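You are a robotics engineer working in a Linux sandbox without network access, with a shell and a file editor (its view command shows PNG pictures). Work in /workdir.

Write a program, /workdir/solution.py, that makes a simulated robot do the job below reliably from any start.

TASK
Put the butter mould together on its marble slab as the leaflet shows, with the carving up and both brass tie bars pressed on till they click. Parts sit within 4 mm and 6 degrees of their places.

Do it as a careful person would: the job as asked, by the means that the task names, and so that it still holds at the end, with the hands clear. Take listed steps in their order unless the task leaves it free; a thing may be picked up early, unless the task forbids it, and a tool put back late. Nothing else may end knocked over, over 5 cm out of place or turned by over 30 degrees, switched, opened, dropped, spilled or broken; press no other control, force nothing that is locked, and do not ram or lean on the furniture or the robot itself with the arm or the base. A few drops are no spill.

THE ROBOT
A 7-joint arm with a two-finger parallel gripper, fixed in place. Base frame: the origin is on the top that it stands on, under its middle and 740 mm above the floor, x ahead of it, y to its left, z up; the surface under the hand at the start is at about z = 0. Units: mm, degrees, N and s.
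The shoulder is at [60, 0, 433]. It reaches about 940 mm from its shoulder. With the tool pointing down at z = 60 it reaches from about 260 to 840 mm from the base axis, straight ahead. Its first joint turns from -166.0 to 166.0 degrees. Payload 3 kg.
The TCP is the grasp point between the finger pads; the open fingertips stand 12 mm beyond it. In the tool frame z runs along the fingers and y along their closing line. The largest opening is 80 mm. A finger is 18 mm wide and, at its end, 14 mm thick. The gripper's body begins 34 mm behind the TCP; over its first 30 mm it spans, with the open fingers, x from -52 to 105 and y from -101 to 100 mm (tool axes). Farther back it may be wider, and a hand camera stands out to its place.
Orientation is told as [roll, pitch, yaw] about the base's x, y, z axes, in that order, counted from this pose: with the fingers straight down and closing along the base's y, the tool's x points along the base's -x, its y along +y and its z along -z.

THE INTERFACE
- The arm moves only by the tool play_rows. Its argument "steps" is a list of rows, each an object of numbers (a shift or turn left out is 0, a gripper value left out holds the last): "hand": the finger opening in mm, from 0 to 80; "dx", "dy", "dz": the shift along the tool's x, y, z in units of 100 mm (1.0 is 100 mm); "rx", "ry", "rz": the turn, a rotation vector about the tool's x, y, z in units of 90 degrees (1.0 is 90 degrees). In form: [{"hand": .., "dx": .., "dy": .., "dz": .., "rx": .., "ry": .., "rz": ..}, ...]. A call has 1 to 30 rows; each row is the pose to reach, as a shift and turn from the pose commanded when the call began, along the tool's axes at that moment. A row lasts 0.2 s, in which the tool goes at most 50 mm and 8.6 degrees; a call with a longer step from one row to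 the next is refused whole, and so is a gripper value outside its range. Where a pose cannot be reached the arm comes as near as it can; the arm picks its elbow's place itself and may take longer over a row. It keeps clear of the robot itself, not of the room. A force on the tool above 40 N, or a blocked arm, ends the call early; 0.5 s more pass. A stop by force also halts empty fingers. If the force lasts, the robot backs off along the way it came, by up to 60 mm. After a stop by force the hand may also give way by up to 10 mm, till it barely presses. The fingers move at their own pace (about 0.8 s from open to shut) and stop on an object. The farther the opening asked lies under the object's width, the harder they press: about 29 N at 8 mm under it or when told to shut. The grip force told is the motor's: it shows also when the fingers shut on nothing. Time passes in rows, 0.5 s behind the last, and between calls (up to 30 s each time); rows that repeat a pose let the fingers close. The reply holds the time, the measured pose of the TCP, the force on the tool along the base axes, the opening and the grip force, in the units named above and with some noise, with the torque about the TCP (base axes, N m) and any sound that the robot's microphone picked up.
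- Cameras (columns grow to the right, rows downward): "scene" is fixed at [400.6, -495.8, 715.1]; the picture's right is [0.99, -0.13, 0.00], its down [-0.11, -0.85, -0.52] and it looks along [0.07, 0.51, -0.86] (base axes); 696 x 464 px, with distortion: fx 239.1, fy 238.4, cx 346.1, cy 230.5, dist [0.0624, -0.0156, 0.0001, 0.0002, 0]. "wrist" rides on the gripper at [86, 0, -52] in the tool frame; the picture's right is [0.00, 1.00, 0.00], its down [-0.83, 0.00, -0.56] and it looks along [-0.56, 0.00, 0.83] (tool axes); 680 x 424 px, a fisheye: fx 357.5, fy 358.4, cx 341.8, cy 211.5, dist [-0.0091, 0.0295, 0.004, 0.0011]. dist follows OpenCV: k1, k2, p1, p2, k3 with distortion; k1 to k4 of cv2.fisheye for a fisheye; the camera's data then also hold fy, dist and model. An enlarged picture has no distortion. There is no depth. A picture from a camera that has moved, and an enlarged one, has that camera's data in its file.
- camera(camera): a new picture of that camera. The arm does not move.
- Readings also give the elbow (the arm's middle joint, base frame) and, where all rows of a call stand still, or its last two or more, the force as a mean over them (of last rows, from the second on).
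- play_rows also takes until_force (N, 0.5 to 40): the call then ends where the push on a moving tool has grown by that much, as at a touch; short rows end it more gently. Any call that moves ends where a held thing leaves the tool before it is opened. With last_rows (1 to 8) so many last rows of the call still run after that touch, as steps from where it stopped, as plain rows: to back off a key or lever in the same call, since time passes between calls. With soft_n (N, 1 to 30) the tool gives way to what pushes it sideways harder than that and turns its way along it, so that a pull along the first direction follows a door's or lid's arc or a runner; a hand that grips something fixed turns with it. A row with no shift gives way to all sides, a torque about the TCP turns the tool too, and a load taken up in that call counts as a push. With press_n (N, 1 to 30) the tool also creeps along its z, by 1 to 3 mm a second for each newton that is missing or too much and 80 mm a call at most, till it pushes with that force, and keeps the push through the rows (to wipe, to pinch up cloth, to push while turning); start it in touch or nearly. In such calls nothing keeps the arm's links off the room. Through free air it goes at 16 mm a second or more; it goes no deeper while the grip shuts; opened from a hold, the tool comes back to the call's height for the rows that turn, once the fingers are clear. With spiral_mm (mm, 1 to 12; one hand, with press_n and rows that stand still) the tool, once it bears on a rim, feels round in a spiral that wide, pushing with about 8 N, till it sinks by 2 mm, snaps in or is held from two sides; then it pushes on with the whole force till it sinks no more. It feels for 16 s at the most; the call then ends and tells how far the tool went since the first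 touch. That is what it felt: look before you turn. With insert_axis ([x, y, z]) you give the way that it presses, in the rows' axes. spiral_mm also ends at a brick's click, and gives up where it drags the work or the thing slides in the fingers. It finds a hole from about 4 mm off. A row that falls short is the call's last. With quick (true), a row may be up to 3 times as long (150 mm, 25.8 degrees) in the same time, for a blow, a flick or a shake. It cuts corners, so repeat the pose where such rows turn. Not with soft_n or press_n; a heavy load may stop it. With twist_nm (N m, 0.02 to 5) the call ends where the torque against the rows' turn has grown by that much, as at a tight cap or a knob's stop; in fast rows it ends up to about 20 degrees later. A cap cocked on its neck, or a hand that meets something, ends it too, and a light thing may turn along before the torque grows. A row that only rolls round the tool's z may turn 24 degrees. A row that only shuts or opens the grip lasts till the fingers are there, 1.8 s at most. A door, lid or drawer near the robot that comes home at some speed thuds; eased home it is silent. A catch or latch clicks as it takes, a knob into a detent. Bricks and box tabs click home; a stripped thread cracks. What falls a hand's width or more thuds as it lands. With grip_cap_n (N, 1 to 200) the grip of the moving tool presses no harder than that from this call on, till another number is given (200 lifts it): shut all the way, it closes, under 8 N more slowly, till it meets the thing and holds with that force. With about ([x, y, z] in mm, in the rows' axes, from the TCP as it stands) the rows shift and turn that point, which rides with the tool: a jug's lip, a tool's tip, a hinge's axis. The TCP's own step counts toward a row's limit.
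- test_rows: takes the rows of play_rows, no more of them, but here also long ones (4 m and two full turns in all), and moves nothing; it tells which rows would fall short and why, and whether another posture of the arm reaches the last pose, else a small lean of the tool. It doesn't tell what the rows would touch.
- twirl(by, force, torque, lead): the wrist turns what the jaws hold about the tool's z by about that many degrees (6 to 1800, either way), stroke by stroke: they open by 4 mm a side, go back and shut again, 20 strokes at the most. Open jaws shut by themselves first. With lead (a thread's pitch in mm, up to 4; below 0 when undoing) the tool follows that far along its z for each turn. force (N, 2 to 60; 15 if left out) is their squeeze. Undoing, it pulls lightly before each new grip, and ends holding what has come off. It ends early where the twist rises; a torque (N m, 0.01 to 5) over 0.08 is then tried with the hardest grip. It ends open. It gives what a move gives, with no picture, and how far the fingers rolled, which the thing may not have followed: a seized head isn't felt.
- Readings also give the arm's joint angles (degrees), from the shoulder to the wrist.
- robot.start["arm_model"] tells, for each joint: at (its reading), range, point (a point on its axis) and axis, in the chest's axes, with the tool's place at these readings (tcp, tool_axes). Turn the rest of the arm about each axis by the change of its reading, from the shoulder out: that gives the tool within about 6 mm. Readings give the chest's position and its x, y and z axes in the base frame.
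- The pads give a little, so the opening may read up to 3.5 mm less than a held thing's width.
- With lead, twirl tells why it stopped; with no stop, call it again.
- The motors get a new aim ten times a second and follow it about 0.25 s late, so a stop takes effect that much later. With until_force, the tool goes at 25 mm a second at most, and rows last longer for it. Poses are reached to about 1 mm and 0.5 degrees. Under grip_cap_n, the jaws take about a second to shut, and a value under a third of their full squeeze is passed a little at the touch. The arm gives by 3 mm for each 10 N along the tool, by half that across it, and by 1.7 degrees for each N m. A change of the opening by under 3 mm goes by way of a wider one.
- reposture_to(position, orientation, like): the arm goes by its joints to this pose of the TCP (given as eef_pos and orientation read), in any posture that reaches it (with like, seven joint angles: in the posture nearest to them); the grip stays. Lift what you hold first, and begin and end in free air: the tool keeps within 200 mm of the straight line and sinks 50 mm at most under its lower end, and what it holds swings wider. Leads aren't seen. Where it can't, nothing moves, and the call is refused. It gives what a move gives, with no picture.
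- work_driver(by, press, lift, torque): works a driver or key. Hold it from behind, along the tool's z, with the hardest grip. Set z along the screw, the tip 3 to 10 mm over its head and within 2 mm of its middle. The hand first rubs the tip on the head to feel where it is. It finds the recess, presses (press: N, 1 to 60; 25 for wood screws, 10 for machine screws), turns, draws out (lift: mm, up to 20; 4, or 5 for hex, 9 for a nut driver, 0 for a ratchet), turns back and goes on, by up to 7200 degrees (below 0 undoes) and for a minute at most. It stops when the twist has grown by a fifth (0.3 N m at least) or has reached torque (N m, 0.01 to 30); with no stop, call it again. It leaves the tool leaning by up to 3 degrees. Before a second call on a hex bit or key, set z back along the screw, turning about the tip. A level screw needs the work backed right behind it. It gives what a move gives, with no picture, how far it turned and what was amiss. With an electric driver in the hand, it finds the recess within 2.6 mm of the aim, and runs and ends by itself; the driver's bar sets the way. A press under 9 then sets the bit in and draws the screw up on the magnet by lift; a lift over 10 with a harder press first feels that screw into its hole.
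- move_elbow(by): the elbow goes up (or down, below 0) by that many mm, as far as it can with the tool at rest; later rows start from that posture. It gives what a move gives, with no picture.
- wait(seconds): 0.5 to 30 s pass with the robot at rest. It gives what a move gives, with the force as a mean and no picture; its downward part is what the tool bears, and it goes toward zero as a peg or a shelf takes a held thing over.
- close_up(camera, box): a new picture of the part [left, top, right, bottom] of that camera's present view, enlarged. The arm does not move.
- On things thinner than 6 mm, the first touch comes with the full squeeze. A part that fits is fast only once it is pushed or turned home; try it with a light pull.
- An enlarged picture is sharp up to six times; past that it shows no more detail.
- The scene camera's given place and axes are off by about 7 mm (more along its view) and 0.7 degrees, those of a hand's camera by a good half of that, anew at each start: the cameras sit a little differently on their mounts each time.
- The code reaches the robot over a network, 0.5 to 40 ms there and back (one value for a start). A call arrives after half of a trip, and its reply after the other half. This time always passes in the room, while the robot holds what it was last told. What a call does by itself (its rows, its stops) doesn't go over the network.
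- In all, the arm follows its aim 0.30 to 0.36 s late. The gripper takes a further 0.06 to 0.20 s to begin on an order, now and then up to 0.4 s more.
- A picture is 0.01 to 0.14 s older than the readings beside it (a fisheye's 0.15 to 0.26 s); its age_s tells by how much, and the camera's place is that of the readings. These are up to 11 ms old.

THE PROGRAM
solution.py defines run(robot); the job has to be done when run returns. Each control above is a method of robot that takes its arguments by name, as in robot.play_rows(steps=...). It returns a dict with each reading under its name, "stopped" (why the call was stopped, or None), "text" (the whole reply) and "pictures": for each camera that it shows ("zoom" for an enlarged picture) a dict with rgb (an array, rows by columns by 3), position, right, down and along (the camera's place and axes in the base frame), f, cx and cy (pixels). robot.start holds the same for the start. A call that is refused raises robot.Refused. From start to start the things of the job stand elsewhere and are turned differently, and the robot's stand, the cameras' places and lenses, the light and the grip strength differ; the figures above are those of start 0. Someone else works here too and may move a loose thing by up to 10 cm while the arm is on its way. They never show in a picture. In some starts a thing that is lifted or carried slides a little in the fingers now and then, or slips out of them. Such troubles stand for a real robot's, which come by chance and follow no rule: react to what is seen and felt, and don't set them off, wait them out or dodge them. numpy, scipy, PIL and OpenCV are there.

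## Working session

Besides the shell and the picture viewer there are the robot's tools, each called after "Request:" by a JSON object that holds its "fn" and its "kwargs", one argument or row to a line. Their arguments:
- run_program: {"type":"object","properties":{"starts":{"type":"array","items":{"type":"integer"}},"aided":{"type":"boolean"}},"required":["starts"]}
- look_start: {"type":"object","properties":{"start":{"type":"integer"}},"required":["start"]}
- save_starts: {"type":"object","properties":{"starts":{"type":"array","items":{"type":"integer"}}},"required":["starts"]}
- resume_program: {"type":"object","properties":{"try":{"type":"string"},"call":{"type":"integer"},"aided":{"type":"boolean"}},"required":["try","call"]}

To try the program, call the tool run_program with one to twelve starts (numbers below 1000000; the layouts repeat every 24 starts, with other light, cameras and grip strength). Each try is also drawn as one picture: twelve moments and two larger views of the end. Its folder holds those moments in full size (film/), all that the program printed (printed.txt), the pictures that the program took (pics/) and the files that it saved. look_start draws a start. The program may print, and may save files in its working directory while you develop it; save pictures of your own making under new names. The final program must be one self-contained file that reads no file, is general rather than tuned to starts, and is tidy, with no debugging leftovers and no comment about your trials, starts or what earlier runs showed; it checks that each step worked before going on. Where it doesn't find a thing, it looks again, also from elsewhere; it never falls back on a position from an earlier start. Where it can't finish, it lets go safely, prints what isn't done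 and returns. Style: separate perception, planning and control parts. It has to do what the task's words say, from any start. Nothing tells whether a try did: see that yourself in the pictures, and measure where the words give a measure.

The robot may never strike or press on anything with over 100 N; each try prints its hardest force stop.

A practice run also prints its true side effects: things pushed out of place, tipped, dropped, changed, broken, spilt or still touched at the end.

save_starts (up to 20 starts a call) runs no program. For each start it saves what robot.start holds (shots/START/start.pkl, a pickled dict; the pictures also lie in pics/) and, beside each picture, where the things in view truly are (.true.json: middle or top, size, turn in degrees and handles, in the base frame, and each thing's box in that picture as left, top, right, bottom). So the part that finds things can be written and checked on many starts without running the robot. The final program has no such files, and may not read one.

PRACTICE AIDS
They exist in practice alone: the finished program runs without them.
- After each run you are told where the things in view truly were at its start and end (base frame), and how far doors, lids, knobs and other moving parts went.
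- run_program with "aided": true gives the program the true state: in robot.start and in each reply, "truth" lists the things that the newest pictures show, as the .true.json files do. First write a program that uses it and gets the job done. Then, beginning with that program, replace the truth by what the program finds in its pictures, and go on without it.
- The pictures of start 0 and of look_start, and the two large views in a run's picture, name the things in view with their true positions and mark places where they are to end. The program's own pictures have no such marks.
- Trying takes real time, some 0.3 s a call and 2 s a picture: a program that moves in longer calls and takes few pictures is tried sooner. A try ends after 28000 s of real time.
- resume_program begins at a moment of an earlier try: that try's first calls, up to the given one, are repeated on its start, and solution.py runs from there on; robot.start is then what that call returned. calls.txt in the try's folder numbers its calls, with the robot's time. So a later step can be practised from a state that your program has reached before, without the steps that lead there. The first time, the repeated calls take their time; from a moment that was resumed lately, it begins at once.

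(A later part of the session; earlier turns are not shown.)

```bash
cd /workdir && cat src/g_job.py
```

```text
# ======================================================================================
# The job
# ======================================================================================


class Job:
    PATIENCE = 30       # moves that may be made without getting a further part in

    def __init__(self, robot):
        self.scene = Scene()
        self.planner = Planner(Kinematics(robot.start), self.scene)
        self.hand = Hand(robot, self.scene, self.planner)
        self.arm = self.hand.arm
        self.surveys = self.searches = 0
        self.keep_clear = None      # the place of a part whose neighbour is being put aside
        self.stuck = False          # whether a part in the mould has withstood pressing

    @contextmanager
    def heading_for(self, pose):
        """If the steps toward a pose of the tool fail, another way will be planned the next time."""
        try:
            yield
        except Trouble as trouble:
            if not isinstance(trouble, Slip):
                self.planner.shunned.append(pose)
            raise

    # ---- finding things

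    def survey(self):
        """Views of the whole table, from other places each time."""
        poses = list(self.planner.survey_poses((0, 9, -9, 18, -18)[self.surveys % 5]))
        self.surveys += 1
        if gap(self.arm.pose, poses[0])[0] > gap(self.arm.pose, poses[3])[0]:
            poses = poses[3::-1] + poses[:3:-1]
        return [self.hand.look_from(pose) for pose in poses if self.hand.clearance().way_out(pose)]

    def views_round(self, target, distance, swerves, pitches=(10,)):
        views = [self.hand.look_at(target, distance, swerve, pitch)
                 for swerve, pitch in zip(swerves, itertools.cycle(pitches))]
        return [view for view in views if view is not None]

    def explore(self):
        """Finds the things, and learns the camera's errors on the slab."""
        if self.arm.pose[2, 3] < 380:
            self.hand.move(shift(z=400 - self.arm.pose[2, 3]) @ self.arm.pose, 40)
        views = self.survey()
        self.hand.lens.learn_table(views)
        self.scene.find_room(views)
        if not self.scene.find_slab(views):
            raise Trouble("the slab was not found")
        self.calibrate()
        self.scene.find_stand(views)
        if self.scene.stand:
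            views += self.views_round(self.scene.stand.middle() + 20 * UP, 300, (-60, 60))
            self.scene.find_stand(views)
        self.scene.find_parts(views)
        self.scene.leads = [(shape, None) for shape in Scene.KIT for _ in range(self.scene.missing(shape))]
        self.scene.explored = True

    def calibrate(self):
        slab, views = self.scene.slab, []
        for distance, swerve, pitch in ((330, -90, 15), (400, 0, 30), (230, 0, 10), (330, 90, 15)):
            view = self.hand.look_at(slab.middle(), distance, swerve, pitch)
            if view is not None:
                views.append(self.hand.look_closely(view, corners_of(slab.blocks())))
        fit = calibrate_mount(slab.pose, views) if views else Fit(slab.pose)
        if fit.support < Scene.SUPPORT:
            self.hand.lens.mount, self.scene.slab = np.zeros(6), None
            raise Trouble("the slab was not where it seemed to be")
        self.scene.set_slab(fit.pose)

    def search(self, shape, place):
        """Looks for a missing part: first round the place where it was last known, then all over the table."""
        if self.scene.missing(shape) and (place is None or not self.search_near(shape, place)):
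            places = self.scene.strays(shape, self.survey())
            places += [thing.middle() for thing in (self.scene.stand, self.scene.slab) if thing is not None]
            if not any(self.search_near(shape, place) for place in places):
                print(f"No {shape.name} was found so far.")

    def search_near(self, shape, place):
        """Looks round a place, from other sides each time; tells whether the part was found."""
        swerves = np.array([-100, 0, 100]) + (0, 25, -25)[self.searches % 3]
        self.searches += 1
        views = self.views_round(place, 320, swerves, (0, -15, 0))
        self.scene.follow_stand(views)
        seats = self.planner.free_seats(shape) if shape is self.scene.next_shape() and not self.stuck else []
        part = self.scene.find_fallen(shape, place, views, seats) if views else None
        if part is None:
            return False
        if np.linalg.norm((part.middle() - place)[:2]) > 70 or part.attitude() != UPRIGHT or shape in MARKS:
            heading = yaw_of(part.pose) - self.planner.kinematics.bearing(part.middle())
            closer = self.views_round(part.middle(), 220, sorted(wrap(heading + np.array([-90, 90]))), (-10,))
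            self.scene.remove(part)
            part = self.scene.find_fallen(shape, part.middle(), views + closer, seats)
            if part is None:
                return False
            if shape in MARKS:
                self.scene.orient(part, views + closer)
        seat = self.planner.seat_under(part) if seats else None
        self.scene.review(part.blocks(), views, part)
        if seat is not None:
            self.scene.build_in(part, seat)
            self.press_home(part)
        return True

    def find_mould(self):
        """Looks for the slab when it is not where it was."""
        views = self.views_round(self.scene.slab.middle(), 380, (-70, 0, 70))
        if not (self.scene.locate_mould(views) or self.scene.find_slab(views) or self.scene.find_slab(self.survey())):
            raise Trouble("the slab was not found again")

    def look_round(self):
        """Looks again at the things round the place where the hand was held up."""
        place, self.hand.held_up = self.hand.held_up * (1, 1, 0) + 20 * UP, None
        views = self.views_round(place, 380, (-70, 70))
        self.scene.follow_stand(views)
        if not self.scene.review([Box(shift(*place), np.full(3, 110.0))], views, self.hand.held):
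            self.find_mould()

    def sight(self, part, pose):
        """Goes to a pose near a part and looks; tells whether it and its neighbours were about as expected."""
        before, views = part.pose, [self.hand.look_from(pose)]
        if not self.scene.locate(part, views, 8):
            self.scene.forget(part)
            raise Trouble(f"the {part.shape.name} is no longer at its place")
        if part.shape is PLATE and part.attitude() == UPRIGHT:
            self.scene.orient(part, views)
        return is_near(before, part.pose, 15, 12) and not self.scene.leads

    # ---- taking a part

    def fetch(self, shape):
        """Makes one move toward holding a part of this shape; what has fallen is seen to first."""
        parts = self.scene.loose(shape)
        parts = (list(filter(self.scene.on_slab, self.scene.loose()))
                 or [part for part in parts if part.attitude() != UPRIGHT] or parts)
        plan = self.planner.next_move(parts)
        if plan is None:
            self.planner.shunned.clear()
            self.scene.forget(parts[0])
            raise Trouble(f"the {parts[0].shape.name} cannot be reached")
        move, part = plan
        self.keep_clear = None if move.part is part else part.middle()
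        (self.take if isinstance(move, Grasp) else self.slide)(move)

    def take(self, grasp):
        self.hand.set_opening(grasp.opening())
        with self.heading_for(grasp.pick()):
            if self.sight(grasp.part, grasp.hover()) and self.planner.can_pick(grasp, margin=0.5):
                self.hand.take(grasp)
                self.stuck = False

    def slide(self, slide):
        self.hand.set_opening(0)
        with self.heading_for(slide.part.pose @ slide.touch):
            if self.sight(slide.part, slide.hover()):
                self.hand.slide(slide)

    def put_aside(self):
        """Sets the held part on the table, as upright as its grip allows."""
        hand, part = self.hand, self.hand.held
        place = self.planner.parking(part, hand.grip, self.keep_clear)
        if place is None:
            self.planner.shunned.clear()
            raise Trouble(f"there is no room to put the {part.shape.name} down")
        with self.heading_for(place @ hand.grip):
            grip = hand.grip
            hand.travel(shift(z=HOVER) @ place @ grip)
            hand.look_at_held()
            if is_near(grip, hand.grip, 12, 8) and self.planner.can_put_down(part, hand.grip, place):
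                hand.put_down(place)

    # ---- building a part in

    def line_up(self, seat):
        """Brings the held part just over the entry of its seat; tells whether its grip still allows that."""
        hand, part = self.hand, self.hand.held
        entry = HANDLING[part.shape].entry

        def gate():
            return shift(z=entry + GATE) @ self.scene.slab.pose @ seat

        for height in (max(CRUISE + 5 - gate()[2, 3], 30), 0, 0, 0):
            target = shift(z=height) @ gate() @ hand.grip
            if height and not hand.clearance().way_out(target):
                target = hand.clearance().way_out(gate() @ hand.grip)[-1]
            hand.travel(target)
            if not height:
                hand.settle(target, 0.5)
            there = self.scene.locate_mould([hand.look_at_held()])
            if there is False or (there is None and not height):
                self.find_mould()
                raise Trouble("the slab was not seen at its place")
            if not self.planner.can_set(part, hand.grip, self.scene.slab.pose @ seat, entry):
                return False
            if is_near(part.pose, gate(), 1.5, 1.0):
                break
        hand.settle(gate() @ hand.grip, 0.4)
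        return True

    def insert(self, seat):
        """Lowers the held part from the gate into its seat, and lets go of it."""
        hand, part = self.hand, self.hand.held
        entry, target = HANDLING[part.shape].entry, self.scene.slab.pose @ seat @ hand.grip
        clicks = self.arm.clicks
        seated = hand.enter(target, entry)
        if part.shape is BAR:
            for force in (14, 21, 28):
                if seated and self.arm.clicks == clicks:
                    hand.lower(target, 12, 1.0, force)
            seated = self.arm.clicks > clicks
        height = (self.arm.pose - target)[2, 3]
        if not seated:
            part.misses += 1
            hand.rise(entry + GATE - height)
            raise Trouble(f"the {part.shape.name} did not go in")
        hand.let_go()
        self.scene.build_in(part, seat)
        hand.rise(max(entry + GATE, 30))
        if abs(height) > 2 or not self.scene.is_home(part, [hand.look()]):
            self.press_home(part)

    def press_home(self, part):
        """Presses on a part in the mould, and feels whether it then stands at its proper height."""
        for x in HANDLING[part.shape].pressing:
            touch = first(self.planner.touches(part, [(x, 0)]))
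            if touch is not None and not -5 < self.hand.press_on(touch, 22) + self.scene.slab.pose[2, 3] < 3:
                self.stuck = True
                self.scene.forget(part)
                raise Trouble(f"the {part.shape.name} does not sit in its place")

    def bars_fast(self):
        return self.arm.clicks >= len(self.scene.built(BAR))

    def install(self, shape):
        """Makes one move toward having a further part of this shape in the mould."""
        if self.hand.held is not None:
            self.deliver(shape)
        elif self.scene.loose(shape):
            self.fetch(shape)
        else:
            self.search(shape, None)

    def deliver(self, shape):
        """Builds the held part in, if it has this shape and is held well for that; else sets it aside."""
        part = self.hand.held
        wanted = part.shape is shape and part.misses < 2 and self.keep_clear is None
        seat = self.planner.seat_for(part, self.hand.grip) if wanted else None
        if seat is None:
            self.put_aside()
            return
        with self.heading_for(self.scene.slab.pose @ seat @ self.hand.grip):
            lined_up = self.line_up(seat)
        if lined_up:
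            self.insert(seat)

    def inspect(self):
        """Looks the finished mould over from two sides, and presses on what seems to stand proud."""
        views = self.views_round(self.scene.slab.middle() + 50 * UP, 240, (-50, 50), (0,))
        for part in self.scene.built():
            if not self.scene.is_home(part, views) or (part.shape is BAR and not self.bars_fast()):
                self.press_home(part)

    # ---- the whole

    def assemble(self):
        """Tells whether the mould is finished."""
        moves = most = 0
        while moves < self.PATIENCE:
            moves += 1
            if len(self.scene.built()) > most:
                moves, most = 0, len(self.scene.built())
                self.planner.shunned.clear()
            try:
                if not self.scene.explored:
                    self.explore()
                elif self.hand.held_up is not None:
                    self.look_round()
                elif self.scene.leads and self.hand.held is None:
                    self.search(*self.scene.leads[0])
                    del self.scene.leads[0]
                elif self.scene.next_shape() is not None:
                    self.install(self.scene.next_shape())
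                else:
                    self.inspect()
                    return True
            except Trouble as trouble:
                print(f"Trying again: {trouble}")
        return False

    def withdraw(self):
        """Puts down what is still in the hand, and moves the hand clear of the things."""
        for release in [self.put_aside] * 3 + [self.hand.put_down_here]:
            with suppress(Trouble):
                if self.hand.held is not None:
                    release()
        with suppress(Trouble):
            if self.scene.slab is not None:
                self.hand.look_at(self.scene.slab.middle(), 330)

    def report(self, inspected):
        undone = [f"{count - len(self.scene.built(shape))} {shape.name} not in place"
                  for shape, count in Scene.KIT.items() if len(self.scene.built(shape)) < count]
        undone += [] if self.bars_fast() else ["a tie bar has not clicked"]
        undone += [] if inspected else ["the last check"]
        print("Not done: " + "; ".join(undone) if undone else "The butter mould is put together.")


def run(robot):
    job = Job(robot)
    inspected = job.assemble()
    job.withdraw()
    job.report(inspected)
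```

```bash
cd /workdir && W=200 ./lg.sh 030_start64 0 200 | head -120; cat runs/030_start64/printed.txt | tail -50; cat lg.sh
```

```text
#0 t0 explore()
#1 t1 survey()
#40 t58 calibrate()
 carved plate -> True [ 0. 0. 0. -0. 0. 0.1] sup 0.67 n729 d0.2
 butter press -> True [-0. 0.5 0. -0. -0. -0.3] sup 0.64 n775 d0.2
#63 t96 take(G(carved plate at [384.2 22.8] grip [ 0. 0. 15.] [0. 0. 0.] roll 0))
 carved plate -> True [ 1.2 1.9 0. 0. -0. -0.1] sup 0.91 n264 d0.1
 orient ['0.380', '0.000'] up [ 0. 0. 100.]
 FORCED MOVE of slab by 74, 1 deg at built 0
#76 t129 line_up(P([ 0. 0. 24.] 0))
 carved plate -> True [-0.1 0.3 -6.4 0.2 0.5 -0.5] sup 0.85 n286 d0.3
 mould -> False [0. 0. 0.] z-0.0 nofit 0.04/1.7 0.05/1.2
#81 t137 find_mould()
 #91 play_rows pos [659.0, 159.3, 232.9] op 2.5: heard: thud | stopped in row 6: the held thing left the tool; 
Trying again: the carved plate slipped out of the fingers
#93 t156 search(carved plate, [655.1 156.2 20. ])
 fallen carved plate -> [614.6 163.6 8. ] att 2 up [ -0. 0. -100.] true ([615.0, 165.0, 8.0], 0, [0.0, 16.0])
 fallen carved plate -> [614.5 163.5 8. ] att 2 up [ -0. -0. -100.] true ([615.0, 165.0, 8.0], 0, [0.0, 16.0])
 orient ['0.000', '0.310'] up [ -0. 0. 100.]
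 mould -> False [0. 0. 0.] z-0.0 nofit 0.06/0.4 0.08/0.4
Trying again: the carved plate cannot be reached
#113 t203 search(carved plate, [614.5 163.5 20. ])
 fallen carved plate -> [615.2 163.2 8. ] att 0 up [ 0. -0. 100.] true ([615.0, 165.0, 8.0], 0, [0.0, 16.0])
 fallen carved plate -> [615.1 163.2 8. ] att 0 up [ -0. 0. 100.] true ([615.0, 165.0, 8.0], 0, [0.0, 16.0])
 orient ['0.290', '0.000'] up [ -0. 0. 100.]
 mould -> False [0. 0. 0.] z-0.0 nofit 0.04/0.5 0.06/0.4
Trying again: the carved plate cannot be reached
#134 t280 search(carved plate, [615.1 163.2 20. ])
 fallen carved plate -> [615.1 163.3 8. ] att 2 up [ 0. 0. -100.] true ([615.0, 165.0, 8.0], 0, [0.0, 16.0])
 fallen carved plate -> [615. 163.2 8. ] att 2 up [ -0. -0. -100.] true ([615.0, 165.0, 8.0], 0, [0.0, 16.0])
 orient ['0.000', '0.313'] up [ -0. 0. 100.]
 mould -> False [0. 0. 0.] z-0.0 nofit 0.06/0.3 0.04/0.4
Trying again: the carved plate cannot be reached
#156 t359 search(carved plate, [615. 163.2 20. ])
 fallen carved plate -> [614.9 163.2 8. ] att 2 up [ -0. -0. -100.] true ([615.0, 165.0, 8.0], 0, [0.0, 16.0])
 fallen carved plate -> [614.8 163.2 8. ] att 2 up [ -0. -0. -100.] true ([615.0, 165.0, 8.0], 0, [0.0, 16.0])
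 orient ['0.000', '0.322'] up [ -0. 0. 100.]
 mould -> False [0. 0. 0.] z-0.0 nofit 0.05/0.4 0.08/0.3
Trying again: the carved plate cannot be reached
#178 t438 search(carved plate, [614.8 163.2 20. ])
 fallen carved plate -> [615. 163.3 8. ] att 2 up [ 0. 0. -100.] true ([615.0, 165.0, 8.0], 0, [0.0, 16.0])
 fallen carved plate -> [614.9 163.3 8. ] att 0 up [ 0. 0. 100.] true ([615.0, 165.0, 8.0], 0, [0.0, 16.0])
 orient ['0.289', '0.000'] up [ 0. 0. 100.]
 mould -> False [0. 0. 0.] z-0.0 nofit 0.04/0.5 0.06/0.4
Trying again: the carved plate cannot be reached
#199 t518 search(carved plate, [614.9 163.3 20. ])
 fallen carved plate -> [615.1 163.3 8. ] att 2 up [ -0. -0. -100.] true ([615.0, 165.0, 8.0], 0, [0.0, 16.0])
 fallen carved plate -> [614.9 163.4 8. ] att 2 up [ 0. 0. -100.] true ([615.0, 165.0, 8.0], 0, [0.0, 16.0])
 orient ['0.000', '0.316'] up [ 0. -0. 100.]
 mould -> False [0. 0. 0.] z-0.0 nofit 0.06/0.3 0.06/0.4
Trying again: the carved plate cannot be reached
Not done: 1 carved plate not in place; 2 side board not in place; 2 end board not in place; 2 tie bar not in place; 1 butter press not in place; the last check
END calls 396 t 1227.7 cpu 919
#!/bin/bash
# lg.sh run from to : condensed log between call numbers
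grep -v "lower ->\|posture \|scene:" runs/$1/log.txt | awk -v a=${2:-0} -v b=${3:-99999} '{ if (match($0,/^ *#[0-9]+/)) { n=substr($0,RSTART,RLENGTH); gsub(/[ #]/,"",n); n+=0 } if (n>=a && n<=b) print }' | sed 's/the commanded pose is now the measured one//; s/out of reach, approached as far as the arm can: row [0-9]*//; s/  */ /g' | cut -c1-${W:-200}
```

```bash
cd /workdir && cat src/e_planning.py
```

```text
# ======================================================================================
# Planning: kinematics, clearance, grasps and routes
# ======================================================================================

HOVER = 85.0            # how far before a part the hand stops for its last look
GATE = 6.0              # how far above the entry of its seat a part is lined up
CRUISE = 100.0          # no loose thing on the table stands as high as this
STEEPEST = 72.0         # how far the fingers may lean while a part is turned over
RELEASE = 10.0          # how much wider than a part the fingers open to let it go


class Kinematics:
    LINK_RADIUS = 62.0
    HAND, WRIST = 207.0, 88.0                       # how far behind and beside the TCP the middle of the wrist is
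    TWIST = np.array([0, 0, 1, 0, 0.6, 0, 0])       # how much each joint counts as a twist of the arm
    JOINT_MARGIN = np.array([4, 3, 4, 30, 4, 4, 6])

    def __init__(self, start):
        model = start["arm_model"]
        chest = shift(*start["chest position"])
        chest[:3, :3] = np.transpose(start["chest axes"])
        tool = shift(*model["tcp"])
        tool[:3, :3] = np.transpose(model["tool_axes"])
        self.tool = chest @ tool
        self.rest = np.array(model["at"], float)
        self.points = transform(chest, model["point"])
        self.axes = unit(model["axis"]) @ chest[:3, :3].T
        self.low, self.high = np.transpose(model["range"]) + np.array([[1], [-1]]) * self.JOINT_MARGIN
        self.high[3] = model["range"][3][1] - 1
        self.shoulder = self.points[0]
        self.middle_twist = -(self.low[6] + self.high[6]) / 2

    def forward(self, joints):
        """The tool's pose, and a point on and the direction of each joint's axis."""
        chain, points, axes = np.eye(4), [], []
        for point, axis, angle in zip(self.points, self.axes, joints - self.rest):
            points.append(chain[:3, :3] @ point + chain[:3, 3])
            axes.append(chain[:3, :3] @ axis)
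            step = turn(*(angle * axis))
            step[:3, 3] = point - step[:3, :3] @ point
            chain = chain @ step
        return chain @ self.tool, np.array(points), np.array(axes)

    def bearing(self, point):
        return np.degrees(np.arctan2(point[1] - self.shoulder[1], point[0] - self.shoulder[0]))

    def spot(self, bearing, radius):
        return self.shoulder * (1, 1, 0) + radius * turn(z=bearing)[:3, 0]

    def twist(self, pose):
        """How far the tool is turned about the vertical, counted from the bearing."""
        heading = np.degrees(np.arctan2(-pose[1, 0] - pose[0, 1], pose[1, 1] - pose[0, 0]))
        return self.middle_twist + wrap(heading - self.bearing(pose[:3, 3]) - self.middle_twist)

    def polar(self, pose):
        """Bearing, radius and height of the tool, its twist, and its lean."""
        bearing, twist = self.bearing(pose[:3, 3]), self.twist(pose)
        lean = rotation_vector(turn(z=-bearing - twist) @ pose @ TOOL_DOWN)[:2]
        return np.r_[bearing, np.linalg.norm((pose[:3, 3] - self.shoulder)[:2]), pose[2, 3], twist, lean]

    def cartesian(self, polar):
        bearing, radius, height, twist, *lean = polar
        return flat_pose(*self.spot(bearing, radius)[:2], height, bearing + twist) @ turn(*lean) @ TOOL_DOWN

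    def arc(self, start, end):
        """Poses, one row apart, from one polar place to another."""
        bearing, radius, height, twist, *lean = end - start
        way = np.linalg.norm([np.radians(bearing) * max(start[1], end[1]), radius, height])
        swing = np.linalg.norm([bearing + twist, *lean])
        count = int(np.ceil(max(way / 30, swing / 7, abs(twist) / 12, abs(bearing) / 5) - 0.02))
        return [self.cartesian(polar) for polar in np.linspace(start, end, count + 1)[1:]]

    def wrist_turn(self, pose):
        """How far the last joint is from the middle of its range at this pose of the tool."""
        return abs(self.twist(pose) - self.middle_twist)

    def side_lean(self, pose):
        """How far the fingers lean out of the arm's plane; the whole arm has to twist for that."""
        return np.degrees(np.arcsin(abs(pose[:3, 2] @ turn(z=self.bearing(pose[:3, 3]))[:3, 1])))

    def may_reach(self, pose):
        """A quick test that rules out poses that are much too far away, or twisted too far."""
        wrist = transform(pose, (0, 0, -self.HAND)) - self.shoulder
        along = wrist @ pose[:3, 2]
        across = np.linalg.norm(wrist - along * pose[:3, 2]) - self.WRIST
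        return np.hypot(along, across) < 722 and self.wrist_turn(pose) < 160

    def solve(self, pose):
        """Joint angles for a pose, with the elbow and the forearm little twisted; None if it is out of reach."""
        polar = self.polar(pose)
        joints = np.clip([polar[0], 20, 0, 130, 0, 25, -polar[3]], self.low, self.high)
        for iteration in range(30):
            tool, points, axes = self.forward(joints)
            error = np.r_[(pose[:3, 3] - tool[:3, 3]) / 300, cv2.Rodrigues(pose[:3, :3] @ tool[:3, :3].T)[0].ravel()]
            if iteration > 2 and np.linalg.norm(error) < 1e-3:
                folded = joints[3] > 170
                return joints if abs(joints[4]) < (50 if folded else 100) else None
            jacobian = np.r_[np.cross(axes, tool[:3, 3] - points).T / 300, axes.T]
            ease = 1 / (1 + 4 * self.TWIST)
            for _ in range(2):
                relax = -ease * 4 * self.TWIST * np.radians(joints) * (iteration < 10)
                step = relax + ease * (jacobian.T @ np.linalg.solve(jacobian * ease @ jacobian.T + 1e-5 * np.eye(6),
                                                                    error - jacobian @ relax))
                ease[((joints <= self.low) & (step < 0)) | ((joints >= self.high) & (step > 0))] = 0
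            step *= min(1, 0.3 / max(np.abs(step).max(), 1e-9))
            joints = np.clip(joints + np.degrees(step), self.low, self.high)
        return None

    def link_points(self, joints):
        """Points along the middle of the forearm and the wrist."""
        _, points, axes = self.forward(joints)
        return np.r_[np.linspace(points[3], points[4], 6), [points[6] - 60 * axes[6], points[6] - 110 * axes[6]]]


@dataclass
class Handling:
    """How a kind of part may be held, where it belongs, and from how high its seat is entered.

    The first height and the first offset are the preferred ones; a positive offset is toward the camera's end.
    """
    heights: tuple
    offsets: tuple
    entry: float
    seats: list
    yaws: tuple = (0, 180)
    rolls: tuple = (0,)
    pressing: tuple = (0,)      # where along it a part is pressed home


def either_way(xs, z, yaw):
    return [flat_pose(x, 0, z, yaw + flip) for x in xs for flip in (0, 180)]


PITCHES = (0, 10, -10, 20, -20, 30, -30, 40, -40)
ROLLS = (0, 4, -4, 8, -8, 12, -12, 16, -16, 20, -20, 24, -24)
HANDLING = {
    PLATE: Handling((15,), (0, 15, -15, 30, -30), 7, either_way([0], SLAB_TOP, 0)),
    SIDE: Handling((38, 48), (12, -12, 30, -30, 42, -42, 74, -74), POST_TOP - SLAB_TOP,
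                   [flat_pose(0, -POST_Y, SLAB_TOP, 0), flat_pose(0, POST_Y, SLAB_TOP, 180)], rolls=ROLLS,
                   pressing=(0, -40, 40)),
    END: Handling((40, 46, 52), (-12, 0, 12), BOARD_HEIGHT,
                  either_way([-GROOVE_X, GROOVE_X], SLAB_TOP, 90), rolls=ROLLS),
    BAR: Handling((15,), (0, 12, -12, 24, -24), POST_TOP - SLAB_TOP - BOARD_HEIGHT,
                  either_way([-POST_X, POST_X], SLAB_TOP + BOARD_HEIGHT, 90)),
    PRESS: Handling((KNOB_HEIGHT,), (0,), BOARD_HEIGHT - PLATE_HEIGHT + BAR.size[2],
                    either_way([0], SLAB_TOP + PLATE_HEIGHT, 0), yaws=tuple(range(0, 360, 45))),
}


def width_at(shape, grip):
    """How wide a part is between the fingers."""
    return 2 * KNOB_RADIUS - 1 if shape.knob else shape.size[np.abs(grip[:3, 1]).argmax()]


def headroom(shape, rest, grip):
    """By how much the hand could be lower, and still keep clear of the table, when it holds a part at a rest."""
    tool = rest @ grip
    lean = np.radians(lean_of(tool))
    wrist = tool[2, 3] + Kinematics.HAND * np.cos(lean) - Kinematics.WRIST * np.sin(lean)
    return min(wrist - Kinematics.LINK_RADIUS - 4, lowest(moved(HAND_BODY, tool)) - 5,
               lowest(moved(finger_blocks(width_at(shape, grip) + RELEASE), tool)) - 1)


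def present_rest(part):
    """How a part would rest on the table if it kept its tilt."""
    return part.shape.resting(shift(*-part.pose[:3, 3]) @ part.pose)


def pinches(shape):
    """Frames on a part whose y runs along a line that the fingers can span."""
    if shape.knob:
        return [flat_pose(0, 0, KNOB_HEIGHT, yaw) for yaw in (0, 90)]

    def spots(size):
        offsets = [size / 4 if size > 80 else size / 2 + 2] + ([size / 2 - 12] if size > 30 else [])
        return [0] + offsets + [-offset for offset in offsets]

    frames = []
    for heading in (turn(), turn(z=90), turn(x=90)):
        length, width, height = np.abs(shape.size @ heading[:3, :3])
        if width < WIDEST - 10:
            frames += [shape.middle() @ heading @ shift(x, 0, z) for x in spots(length) for z in spots(height)]
    return frames


def top_face(shape, pose):
    """The frame, in the part's own, of the middle of the face that is uppermost, and that face's two half sizes."""
    heading = min(HEADINGS, key=lambda heading: -(pose @ heading)[2, 2])
    half = np.abs(shape.size @ heading[:3, :3]) / 2
    top = KNOB_HEIGHT + 12.5 - half[2] if shape.knob and attitude(shape, pose) == UPRIGHT else half[2]
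    return shape.middle() @ heading @ shift(z=top), half[:2]


@dataclass
class Grasp:
    """`closing` is the tool's pose in the part's frame as the fingers close, `grip` that once the part hangs."""
    part: Thing
    closing: np.ndarray
    grip: np.ndarray
    awkwardness: float

    def width(self):
        return width_at(self.part.shape, self.grip)

    def opening(self):
        return min(self.width() + 20 + 0.4 * gap(self.closing, self.grip)[1], WIDEST)

    def pick(self):
        return self.part.pose @ self.closing

    def hover(self):
        return self.pick() @ shift(z=-HOVER)


@dataclass
class Slide:
    """The shut fingertips go to the pose `touch` in a part's frame, and move it along by the vector `step`."""
    part: Thing
    touch: np.ndarray
    step: np.ndarray
    on_top: bool        # whether they press on the part and draw it, or push it from the side

    def hover(self):
        return shift(z=40) @ self.part.pose @ self.touch


@contextmanager
def supposing(owner, **values):
    """Gives some attributes other values for a while."""
    before = {name: getattr(owner, name) for name in values}
    vars(owner).update(values)
    try:
        yield
    finally:
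        vars(owner).update(before)


def first(items):
    return next((item for item in items if item is not None), None)


def camera_pose(target, distance, yaw, pitch, spin, aside):
    """The tool's pose at which the camera has the target in the part of its picture that the fingers leave free.

    `spin` turns the hand about the line of sight; `aside` puts the target that far to one side of the picture.
    """
    aim = CAMERA @ turn(x=8) @ turn(y=aside) @ shift(z=distance)
    heading = turn(z=yaw) @ turn(y=pitch) @ TOOL_DOWN @ turn(*spin * aim[:3, 2])
    return shift(*target) @ heading @ shift(*-aim[:3, 3])


class Clearance:
    """Tells where the hand, with a given opening and load, can be and go among given obstacles."""

    def __init__(self, kinematics, obstacles, opening, load=()):
        self.kinematics = kinematics
        self.obstacles = obstacles
        self.fingers = finger_blocks(opening)
        self.load = list(load)

    def fits(self, pose, margin):
        fingers, body, solid = moved(self.fingers, pose), moved(HAND_BODY, pose), self.obstacles + ROBOT_FOOT
        return (separation(body, solid + [TABLE]) > margin + 2 and separation(fingers, [TABLE]) > 1
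                and separation(fingers + moved(self.load, pose), solid) > margin)

    def links_clear(self, joints):
        points = self.kinematics.link_points(joints)
        return all(block.distance(points).min() > Kinematics.LINK_RADIUS for block in self.obstacles + [TABLE, MAST])

    def posture(self, pose):
        joints = self.kinematics.solve(pose) if self.kinematics.may_reach(pose) else None
        return joints if joints is not None and self.links_clear(joints) else None

    def roomy_posture(self, pose):
        """A posture that leaves room to the robot's own body; None if there is none."""
        joints = self.posture(pose) if separation(moved(HAND_BODY, pose), ROBOT_FOOT) > 35 else None
        return joints if joints is not None and joints[3] < 169 else None

    def can_pass(self, poses, margin):
        return (all(self.kinematics.may_reach(pose) and self.fits(pose, margin) for pose in poses)
                and all(self.posture(pose) is not None for pose in poses))

    def can_glide(self, corners):
        """Whether the hand can go straight from corner to corner."""
        poses = []
        for start, end in zip(corners, corners[1:]):
            distance, angle = gap(start, end)
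            shares = np.linspace(0, 1, int(np.ceil(max(distance / 20, angle / 10))) + 1)[1:]
            poses += [blend(start, end, share) for share in shares]
        return self.can_pass(poses, 0.5)

    def outward(self, pose):
        return unit((pose[:3, 3] - self.kinematics.shoulder) * (1, 1, 0))

    def lowest(self, pose):
        return lowest(moved(self.fingers + self.load + HAND_BODY, pose))

    def way_out(self, pose):
        """The corners of a short way from a pose to a roomy one above the things; None if there is none."""
        rise = max(CRUISE - self.lowest(pose), 0)
        if rise < 3 and self.roomy_posture(pose) is not None:
            return [pose]
        moves = itertools.product((0, 25, 50, 80, 110, 150, 200, -40, -90), (0, 40, 90), (0, 40, -40))
        for out, up, swerve in sorted(moves, key=lambda move: np.abs(move).sum()):
            end = shift(*(out * turn(z=swerve)[:3, :3] @ self.outward(pose) + (rise + up) * UP)) @ pose
            if self.fits(end, 10) and self.roomy_posture(end) is not None:
                ways = ([pose, shift(z=share * rise) @ pose, end] for share in (1.0, 0.6, 0.0))
                way = first(filter(self.can_glide, ways))
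                if way is not None:
                    return way
        return None

    def sidestep(self, pose):
        """A pose, if there is one, a little nearer to the middle of the arm's range."""
        radius, height = self.kinematics.polar(pose)[1:3]
        out, up = np.clip((460 - radius, 350 - height), -60, 60)
        steps = (shift(*(share * out * self.outward(pose) + up * UP)) @ pose for share in (1, 0))
        return [step for step in steps if self.fits(step, 10)][:1]

    def route(self, start, end):
        """The poses, one row apart, of the lowest clear way round the shoulder between two roomy poses; else None."""
< truncated lines 324-396 >
...     tool = part.pose @ pinch @ heading
                if lean_of(tool) > STEEPEST:
                    continue
                tips = moved(finger_blocks(width_at(shape, pinch) + 12)[::3], tool)
                grip = pinch @ shift(*max(floor - lowest(tips), 0) * upward) @ heading
                rest = first(rest for rest in rests
                             if lean_of(rest @ grip) <= STEEPEST and headroom(shape, rest, grip) > 0.5)
                if rest is not None and self.holds_well(shape, grip):
                    leans = lean_of(tool) + self.kinematics.side_lean(tool) / 2
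                    cramped = 3 * max(8 - headroom(shape, rest, grip), 0) + 1.5 * max(lean_of(rest @ grip) - 45, 0)
                    grasps.append(Grasp(part, grip, grip, 200 * attitude(shape, rest) + leans + cramped + lever / 3))
        return sorted(grasps, key=lambda grasp: grasp.awkwardness)

    @staticmethod
    def holds_well(shape, grip):
        """Whether enough of the finger pads lies on the part, and the hand's body keeps clear of it."""
        pad = transform(grip, [(x, 0, z) for x in (-7, 0, 7) for z in (11, 7, 3, -1)])
        covered = np.min([block.distance(pad) for block in shape.blocks], axis=0) < 0
        return covered.sum() >= 4 and separation(moved(HAND_BODY, grip), shape.blocks) > 3

    def can_pick(self, grasp, margin=3.0):
        pick = grasp.pick()
        path = [pick, pick @ shift(z=-HOVER / 2), grasp.hover(), shift(z=HOVER) @ pick]
        clearance = self.clearance(grasp.opening(), grasp.part)
        return (not self.is_shunned(pick) and clearance.can_pass(path, margin)
                and all(clearance.way_out(pose) for pose in path[2:]))

    def onward_grasps(self, part, limit=None):
        """The grasps for putting an upright part in, at most `limit` of them, or for righting a fallen one."""
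        if part.attitude() == UPRIGHT:
            return self.upright_grasps(part)[:limit]
        return self.turning_grasps(part, part.attitude() - 1)

    def advances(self, grasp):
        """Whether one of those grasps can be made, and an upright part be put in with it."""
        part = grasp.part
        return self.can_pick(grasp) and (part.attitude() != UPRIGHT or self.seat_for(part, grasp.grip) is not None)

    def grasp_to_advance(self, part):
        return first(filter(self.advances, self.onward_grasps(part)))

    def leads_on(self, part, pose, grasps):
        """Whether one of the grasps would advance the part if it lay at this pose."""
        with supposing(part, pose=pose):
            return any(map(self.advances, grasps))

    def any_grasp(self, part):
        for margin in (3.0, 1.0):
            grasps = self.upright_grasps(part) + self.turning_grasps(part, LYING)
            grasp = first(grasp for grasp in grasps if self.can_pick(grasp, margin))
            if grasp is not None:
                return grasp
        return None

    # ---- seats and places

    def can_set(self, part, grip, place, entry):
        """Whether a part held so can be lowered to a place, and the hand be drawn away again."""
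        path = [shift(z=height) @ place @ grip for height in np.linspace(0, max(entry + GATE, 30), 3)]
        clearance = self.clearance(width_at(part.shape, grip) + RELEASE, part)
        laden = self.clearance(width_at(part.shape, grip), part, load=moved(part.shape.blocks, inverse(grip)))
        return not self.is_shunned(path[0]) and clearance.can_pass(path, 0.5) and laden.way_out(path[-1]) is not None

    def can_put_down(self, part, grip, place):
        """The same for a place on the table, which the hand leaves backward."""
        with supposing(part, pose=place):
            return self.can_pick(Grasp(part, grip, grip, 0)) and self.can_set(part, grip, place, HOVER)

    def free_seats(self, shape):
        return [seat for seat in HANDLING[shape].seats if self.scene.is_free(seat, shape)]

    def seat_for(self, part, grip):
        """A free seat, the nearer first, that the part can be put into with this grip; None if there is none."""
        slab = self.scene.slab.pose
        seats = sorted(self.free_seats(part.shape), key=lambda seat: (
            round(np.linalg.norm((slab @ seat)[:2, 3])), self.kinematics.wrist_turn(slab @ seat @ grip)))
        return first(seat for seat in seats
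                     if lean_of(grip) < 46 and self.can_set(part, grip, slab @ seat, HANDLING[part.shape].entry))

    def seat_under(self, part):
        """The free seat into which a loose part has fallen; None if there is none."""
        for seat in self.free_seats(part.shape):
            offset = inverse(self.scene.slab.pose @ seat) @ part.pose
            if is_near(shift(z=offset[2, 3]), offset, 5, 10) and offset[2, 3] < HANDLING[part.shape].entry - 3:
                return seat
        return None

    def places(self, part, grip, rest, away_from):
        """Free, roomy places on the table where a held part can be put down on one of its rests, the nearest first."""
        obstacles, now = self.scene.obstacles(part) + ROBOT_FOOT, self.kinematics.twist(part.pose @ grip)
        spots = itertools.starmap(self.kinematics.spot, itertools.product(range(-110, 111, 6), range(330, 700, 45)))
        for spot in sorted(spots, key=lambda spot: np.linalg.norm(spot[:2] - part.pose[:2, 3])):
            apart = away_from is None or np.linalg.norm(spot - away_from) > 260
            if apart and self.scene.table_margin(spot[None]) > 30:
                places = [flat_pose(*spot, yaw) @ rest for yaw in range(0, 360, 30)]
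                for place in sorted(places, key=lambda place: abs(self.kinematics.twist(place @ grip) - now)):
                    blocks = moved(part.shape.blocks, place)
                    if (self.kinematics.side_lean(place @ grip) < 20 and separation(blocks, obstacles) > 45
                            and self.scene.table_margin(corners_of(blocks)) > 30
                            and self.can_put_down(part, grip, place)):
                        yield place

    def parking(self, part, grip, away_from=None):
        """A place for a held part, if possible one from which it can go on toward its seat; None if there is none."""
        shape = part.shape
        rests = [rest for rest in RESTS[shape]
                 if lean_of(rest @ grip) < STEEPEST + 5 and headroom(shape, rest, grip) > -2]
        for rest in rests + [present_rest(part)]:
            rest, places = shift(z=max(0.5 - headroom(shape, rest, grip), 0)) @ rest, []
            with supposing(part, pose=settled(shape, shift(x=500) @ rest)):
                grasps = self.onward_grasps(part, limit=30)
            for place in itertools.islice(self.places(part, grip, rest, away_from), 60):
                places.append(place)
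                if self.leads_on(part, settled(shape, place), grasps):
                    return place
            if places:
                return places[-1]
        return None

    # ---- parts that cannot be grasped where they are

    def fingertip_poses(self, points, yaws):
        """Poses of the tool with the edge of the shut fingertips at one of the points, the most upright first."""
        poses = [(abs(pitch) + np.linalg.norm(point - points[0]) / 4,
                  flat_pose(*point, yaw) @ turn(y=pitch) @ TOOL_DOWN @ shift(9 * np.sign(pitch), 0, -FINGERTIP))
                 for point, pitch, yaw in itertools.product(points, PITCHES, yaws)]
        poses.sort(key=lambda entry: entry[0] + self.kinematics.wrist_turn(entry[1]) / 30)
        return (pose for _, pose in poses if self.kinematics.may_reach(pose) and not self.is_shunned(pose))

    def touches(self, part, spots):
        """The poses at which the shut fingertips can press on one of some spots of a part's top."""
        clearance, crowded = self.clearance(0, part), self.clearance(0)
        points = transform(part.pose @ top_face(part.shape, part.pose)[0], [(x, y, 0) for x, y in spots])
        for touch in self.fingertip_poses(points, yaw_of(part.pose) + np.arange(0, 360, 15)):
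            path = [shift(z=height) @ touch for height in (-3, 12, 40)]
            if crowded.fits(path[1], 0.5) and clearance.can_pass(path, 2.0) and crowded.way_out(path[-1]):
                yield touch

    def freedom(self, part, pose, obstacles):
        """How easy a part at this pose would be to grasp: its room, less for lying too far out or too far in."""
        blocks, middle = moved(part.shape.blocks, pose), (pose @ part.shape.middle())[:3, 3]
        radius = np.linalg.norm((middle - self.kinematics.shoulder)[:2])
        overhead = min(block.distance(middle * (1, 1, 0) + 180 * UP) for block in obstacles)
        return (min(separation(blocks, obstacles), 45) + 0.3 * min(overhead, 170)
                - 0.4 * max(radius - 680, 300 - radius, 0) - max(30 - self.scene.table_margin(corners_of(blocks)), 0))

    def shifts(self, part):
        """The level shifts of a part that nothing is in the way of and that leave it freer, the best first."""
        obstacles, blocks = self.scene.obstacles(part) + ROBOT_FOOT, part.blocks()
        flat, _ = squared(part.shape, part.pose)
        flat = shift(z=-lowest(moved(part.shape.blocks, flat))) @ flat
        along = (flat @ top_face(part.shape, flat)[0])[:3, 0]
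        now, squeeze, shifts = self.freedom(part, flat, obstacles), min(separation(blocks, obstacles), 0) - 2, []
        for heading in np.arange(0, 360, 22.5):
            way = turn(z=heading)[:3, :3] @ along
            for distance in range(30, 181, 30):
                if any(separation(moved(blocks, shift(*(distance - short) * way)), obstacles) < squeeze
                       for short in (20, 10, 0)):
                    break
                gain = self.freedom(part, shift(*distance * way) @ flat, obstacles) - now
                if gain > 8:
                    shifts.append((gain - 0.06 * distance, distance * way))
        return [step for _, step in sorted(shifts, key=lambda entry: -entry[0])]

    def drag(self, part, step, touches):
        """Draws a part along by one of the touches on its top, if it is squat enough not to tip over; else None."""
        face, half = top_face(part.shape, part.pose)
        face, clearance = part.pose @ face, self.clearance(0, part)
        footing = (half / np.maximum(np.abs(unit(step) @ face[:3, :2]), 1e-3)).min()
        if footing < 0.9 * np.abs(part.shape.size @ inverse(part.pose)[:3, :3] @ face[:3, 2]) / 2:
            return None
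        for touch in touches:
            end = shift(*step) @ touch
            if clearance.can_glide([shift(z=-3) @ touch, shift(z=-3) @ end, shift(z=40) @ end]):
                return Slide(part, inverse(part.pose) @ touch, step, True)
        return None

    def push(self, part, step):
        """Pushes a part along from behind, if it has a face square to the way; else None."""
        clearance, crowded, blocks, way = self.clearance(0, part), self.clearance(0), part.blocks(), unit(step)
        if np.abs(way @ squared(part.shape, part.pose)[0][:3, :3]).max() < 0.99:
            return None
        behind = part.middle() - way * ((part.middle() - corners_of(blocks[:1])) @ way).max()
        heights = (max(part.middle()[2] - 5, 3), corners_of(blocks[:1])[:, 2].max() - 6)
        points = np.array([(*behind[:2], height) for height in heights])
        for pose in self.fingertip_poses(points, np.degrees(np.arctan2(way[1], way[0])) + np.arange(0, 360, 90)):
            starts = (shift(*-back * way) @ pose for back in range(3, 100, 3))
            start = first(pose for pose in starts if separation(moved(clearance.fingers, pose), blocks) > 4)
            if start is not None and crowded.can_pass([start, shift(z=40) @ start], 1.0):
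                end = shift(*step) @ start
                if clearance.can_glide([start, end, shift(z=40) @ end]) and crowded.way_out(shift(z=40) @ start):
                    return Slide(part, inverse(part.pose) @ start, step, False)
        return None

    def slides(self, part, steps):
        """The drags and pushes that move a part by one of the steps."""
        half = top_face(part.shape, part.pose)[1]
        spots = [(x * half[0], y * half[1]) for x in (0, 0.4, -0.4, 0.72, -0.72) for y in (0, 0.5, -0.5)]
        spots = [spot for spot in spots if (half - np.abs(spot)).min() > 4.9]
        touches = list(itertools.islice(self.touches(part, spots), 8)) if spots and not part.shape.knob else []
        return filter(None, (self.drag(part, step, touches) or self.push(part, step) for step in steps))

    def freeing_slide(self, part):
        """The shortest slide after which a part can be grasped; None if there is none."""
        grasps = self.onward_grasps(part, limit=24)
        return first(slide for slide in self.slides(part, sorted(self.shifts(part), key=np.linalg.norm))
                     if self.leads_on(part, shift(*0.85 * slide.step) @ part.pose, grasps))

    def any_slide(self, part):
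        return first(self.slides(part, self.shifts(part)))

    def blocker(self, part, way):
        """The grasp of a neighbour that has to be put aside before `way` finds a move for the part; else None."""
        near = sorted((other for other in self.scene.loose() if other is not part),
                      key=lambda other: np.linalg.norm(other.middle() - part.middle()))[:3]
        for group in (group for size in (1, 2, 3) for group in itertools.combinations(near, size)):
            with supposing(self.scene, parts=[other for other in self.scene.parts if other not in group]):
                helps = way(part) is not None
            grasp = first(map(self.any_grasp, group)) if helps else None
            if grasp is not None:
                return grasp
        return None

    def next_move(self, parts):
        """A grasp or a slide, and the one of some parts that it gets nearer to its seat; None if there is none."""
        grasps = list(filter(None, map(self.grasp_to_advance, parts)))
        if grasps:
            grasp = min(grasps, key=lambda grasp: grasp.awkwardness)
            return grasp, grasp.part
        ways = (self.any_grasp, self.freeing_slide, self.any_slide)
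        for way, directly, part in itertools.product(ways, (True, False), parts):
            move = way(part) if directly else self.blocker(part, way)
            if move is not None:
                return move, part
        return None

    def survey_poses(self, twist):
        """Two arcs of high views over the whole table; a different `twist` looks from elsewhere."""
        arcs = ((380, 32, (-75, -25, 25, 75)), (470, 8, (88, 53, 18, -18, -53, -88)))
        for radius, pitch, bearings in arcs:
            for bearing in np.array(bearings) + twist:
                eye = self.kinematics.spot(bearing, radius) + 500 * UP
                yield shift(*eye) @ turn(z=bearing + 2 * twist) @ turn(y=pitch) @ TOOL_DOWN @ shift(*-CAMERA[:3, 3])
```

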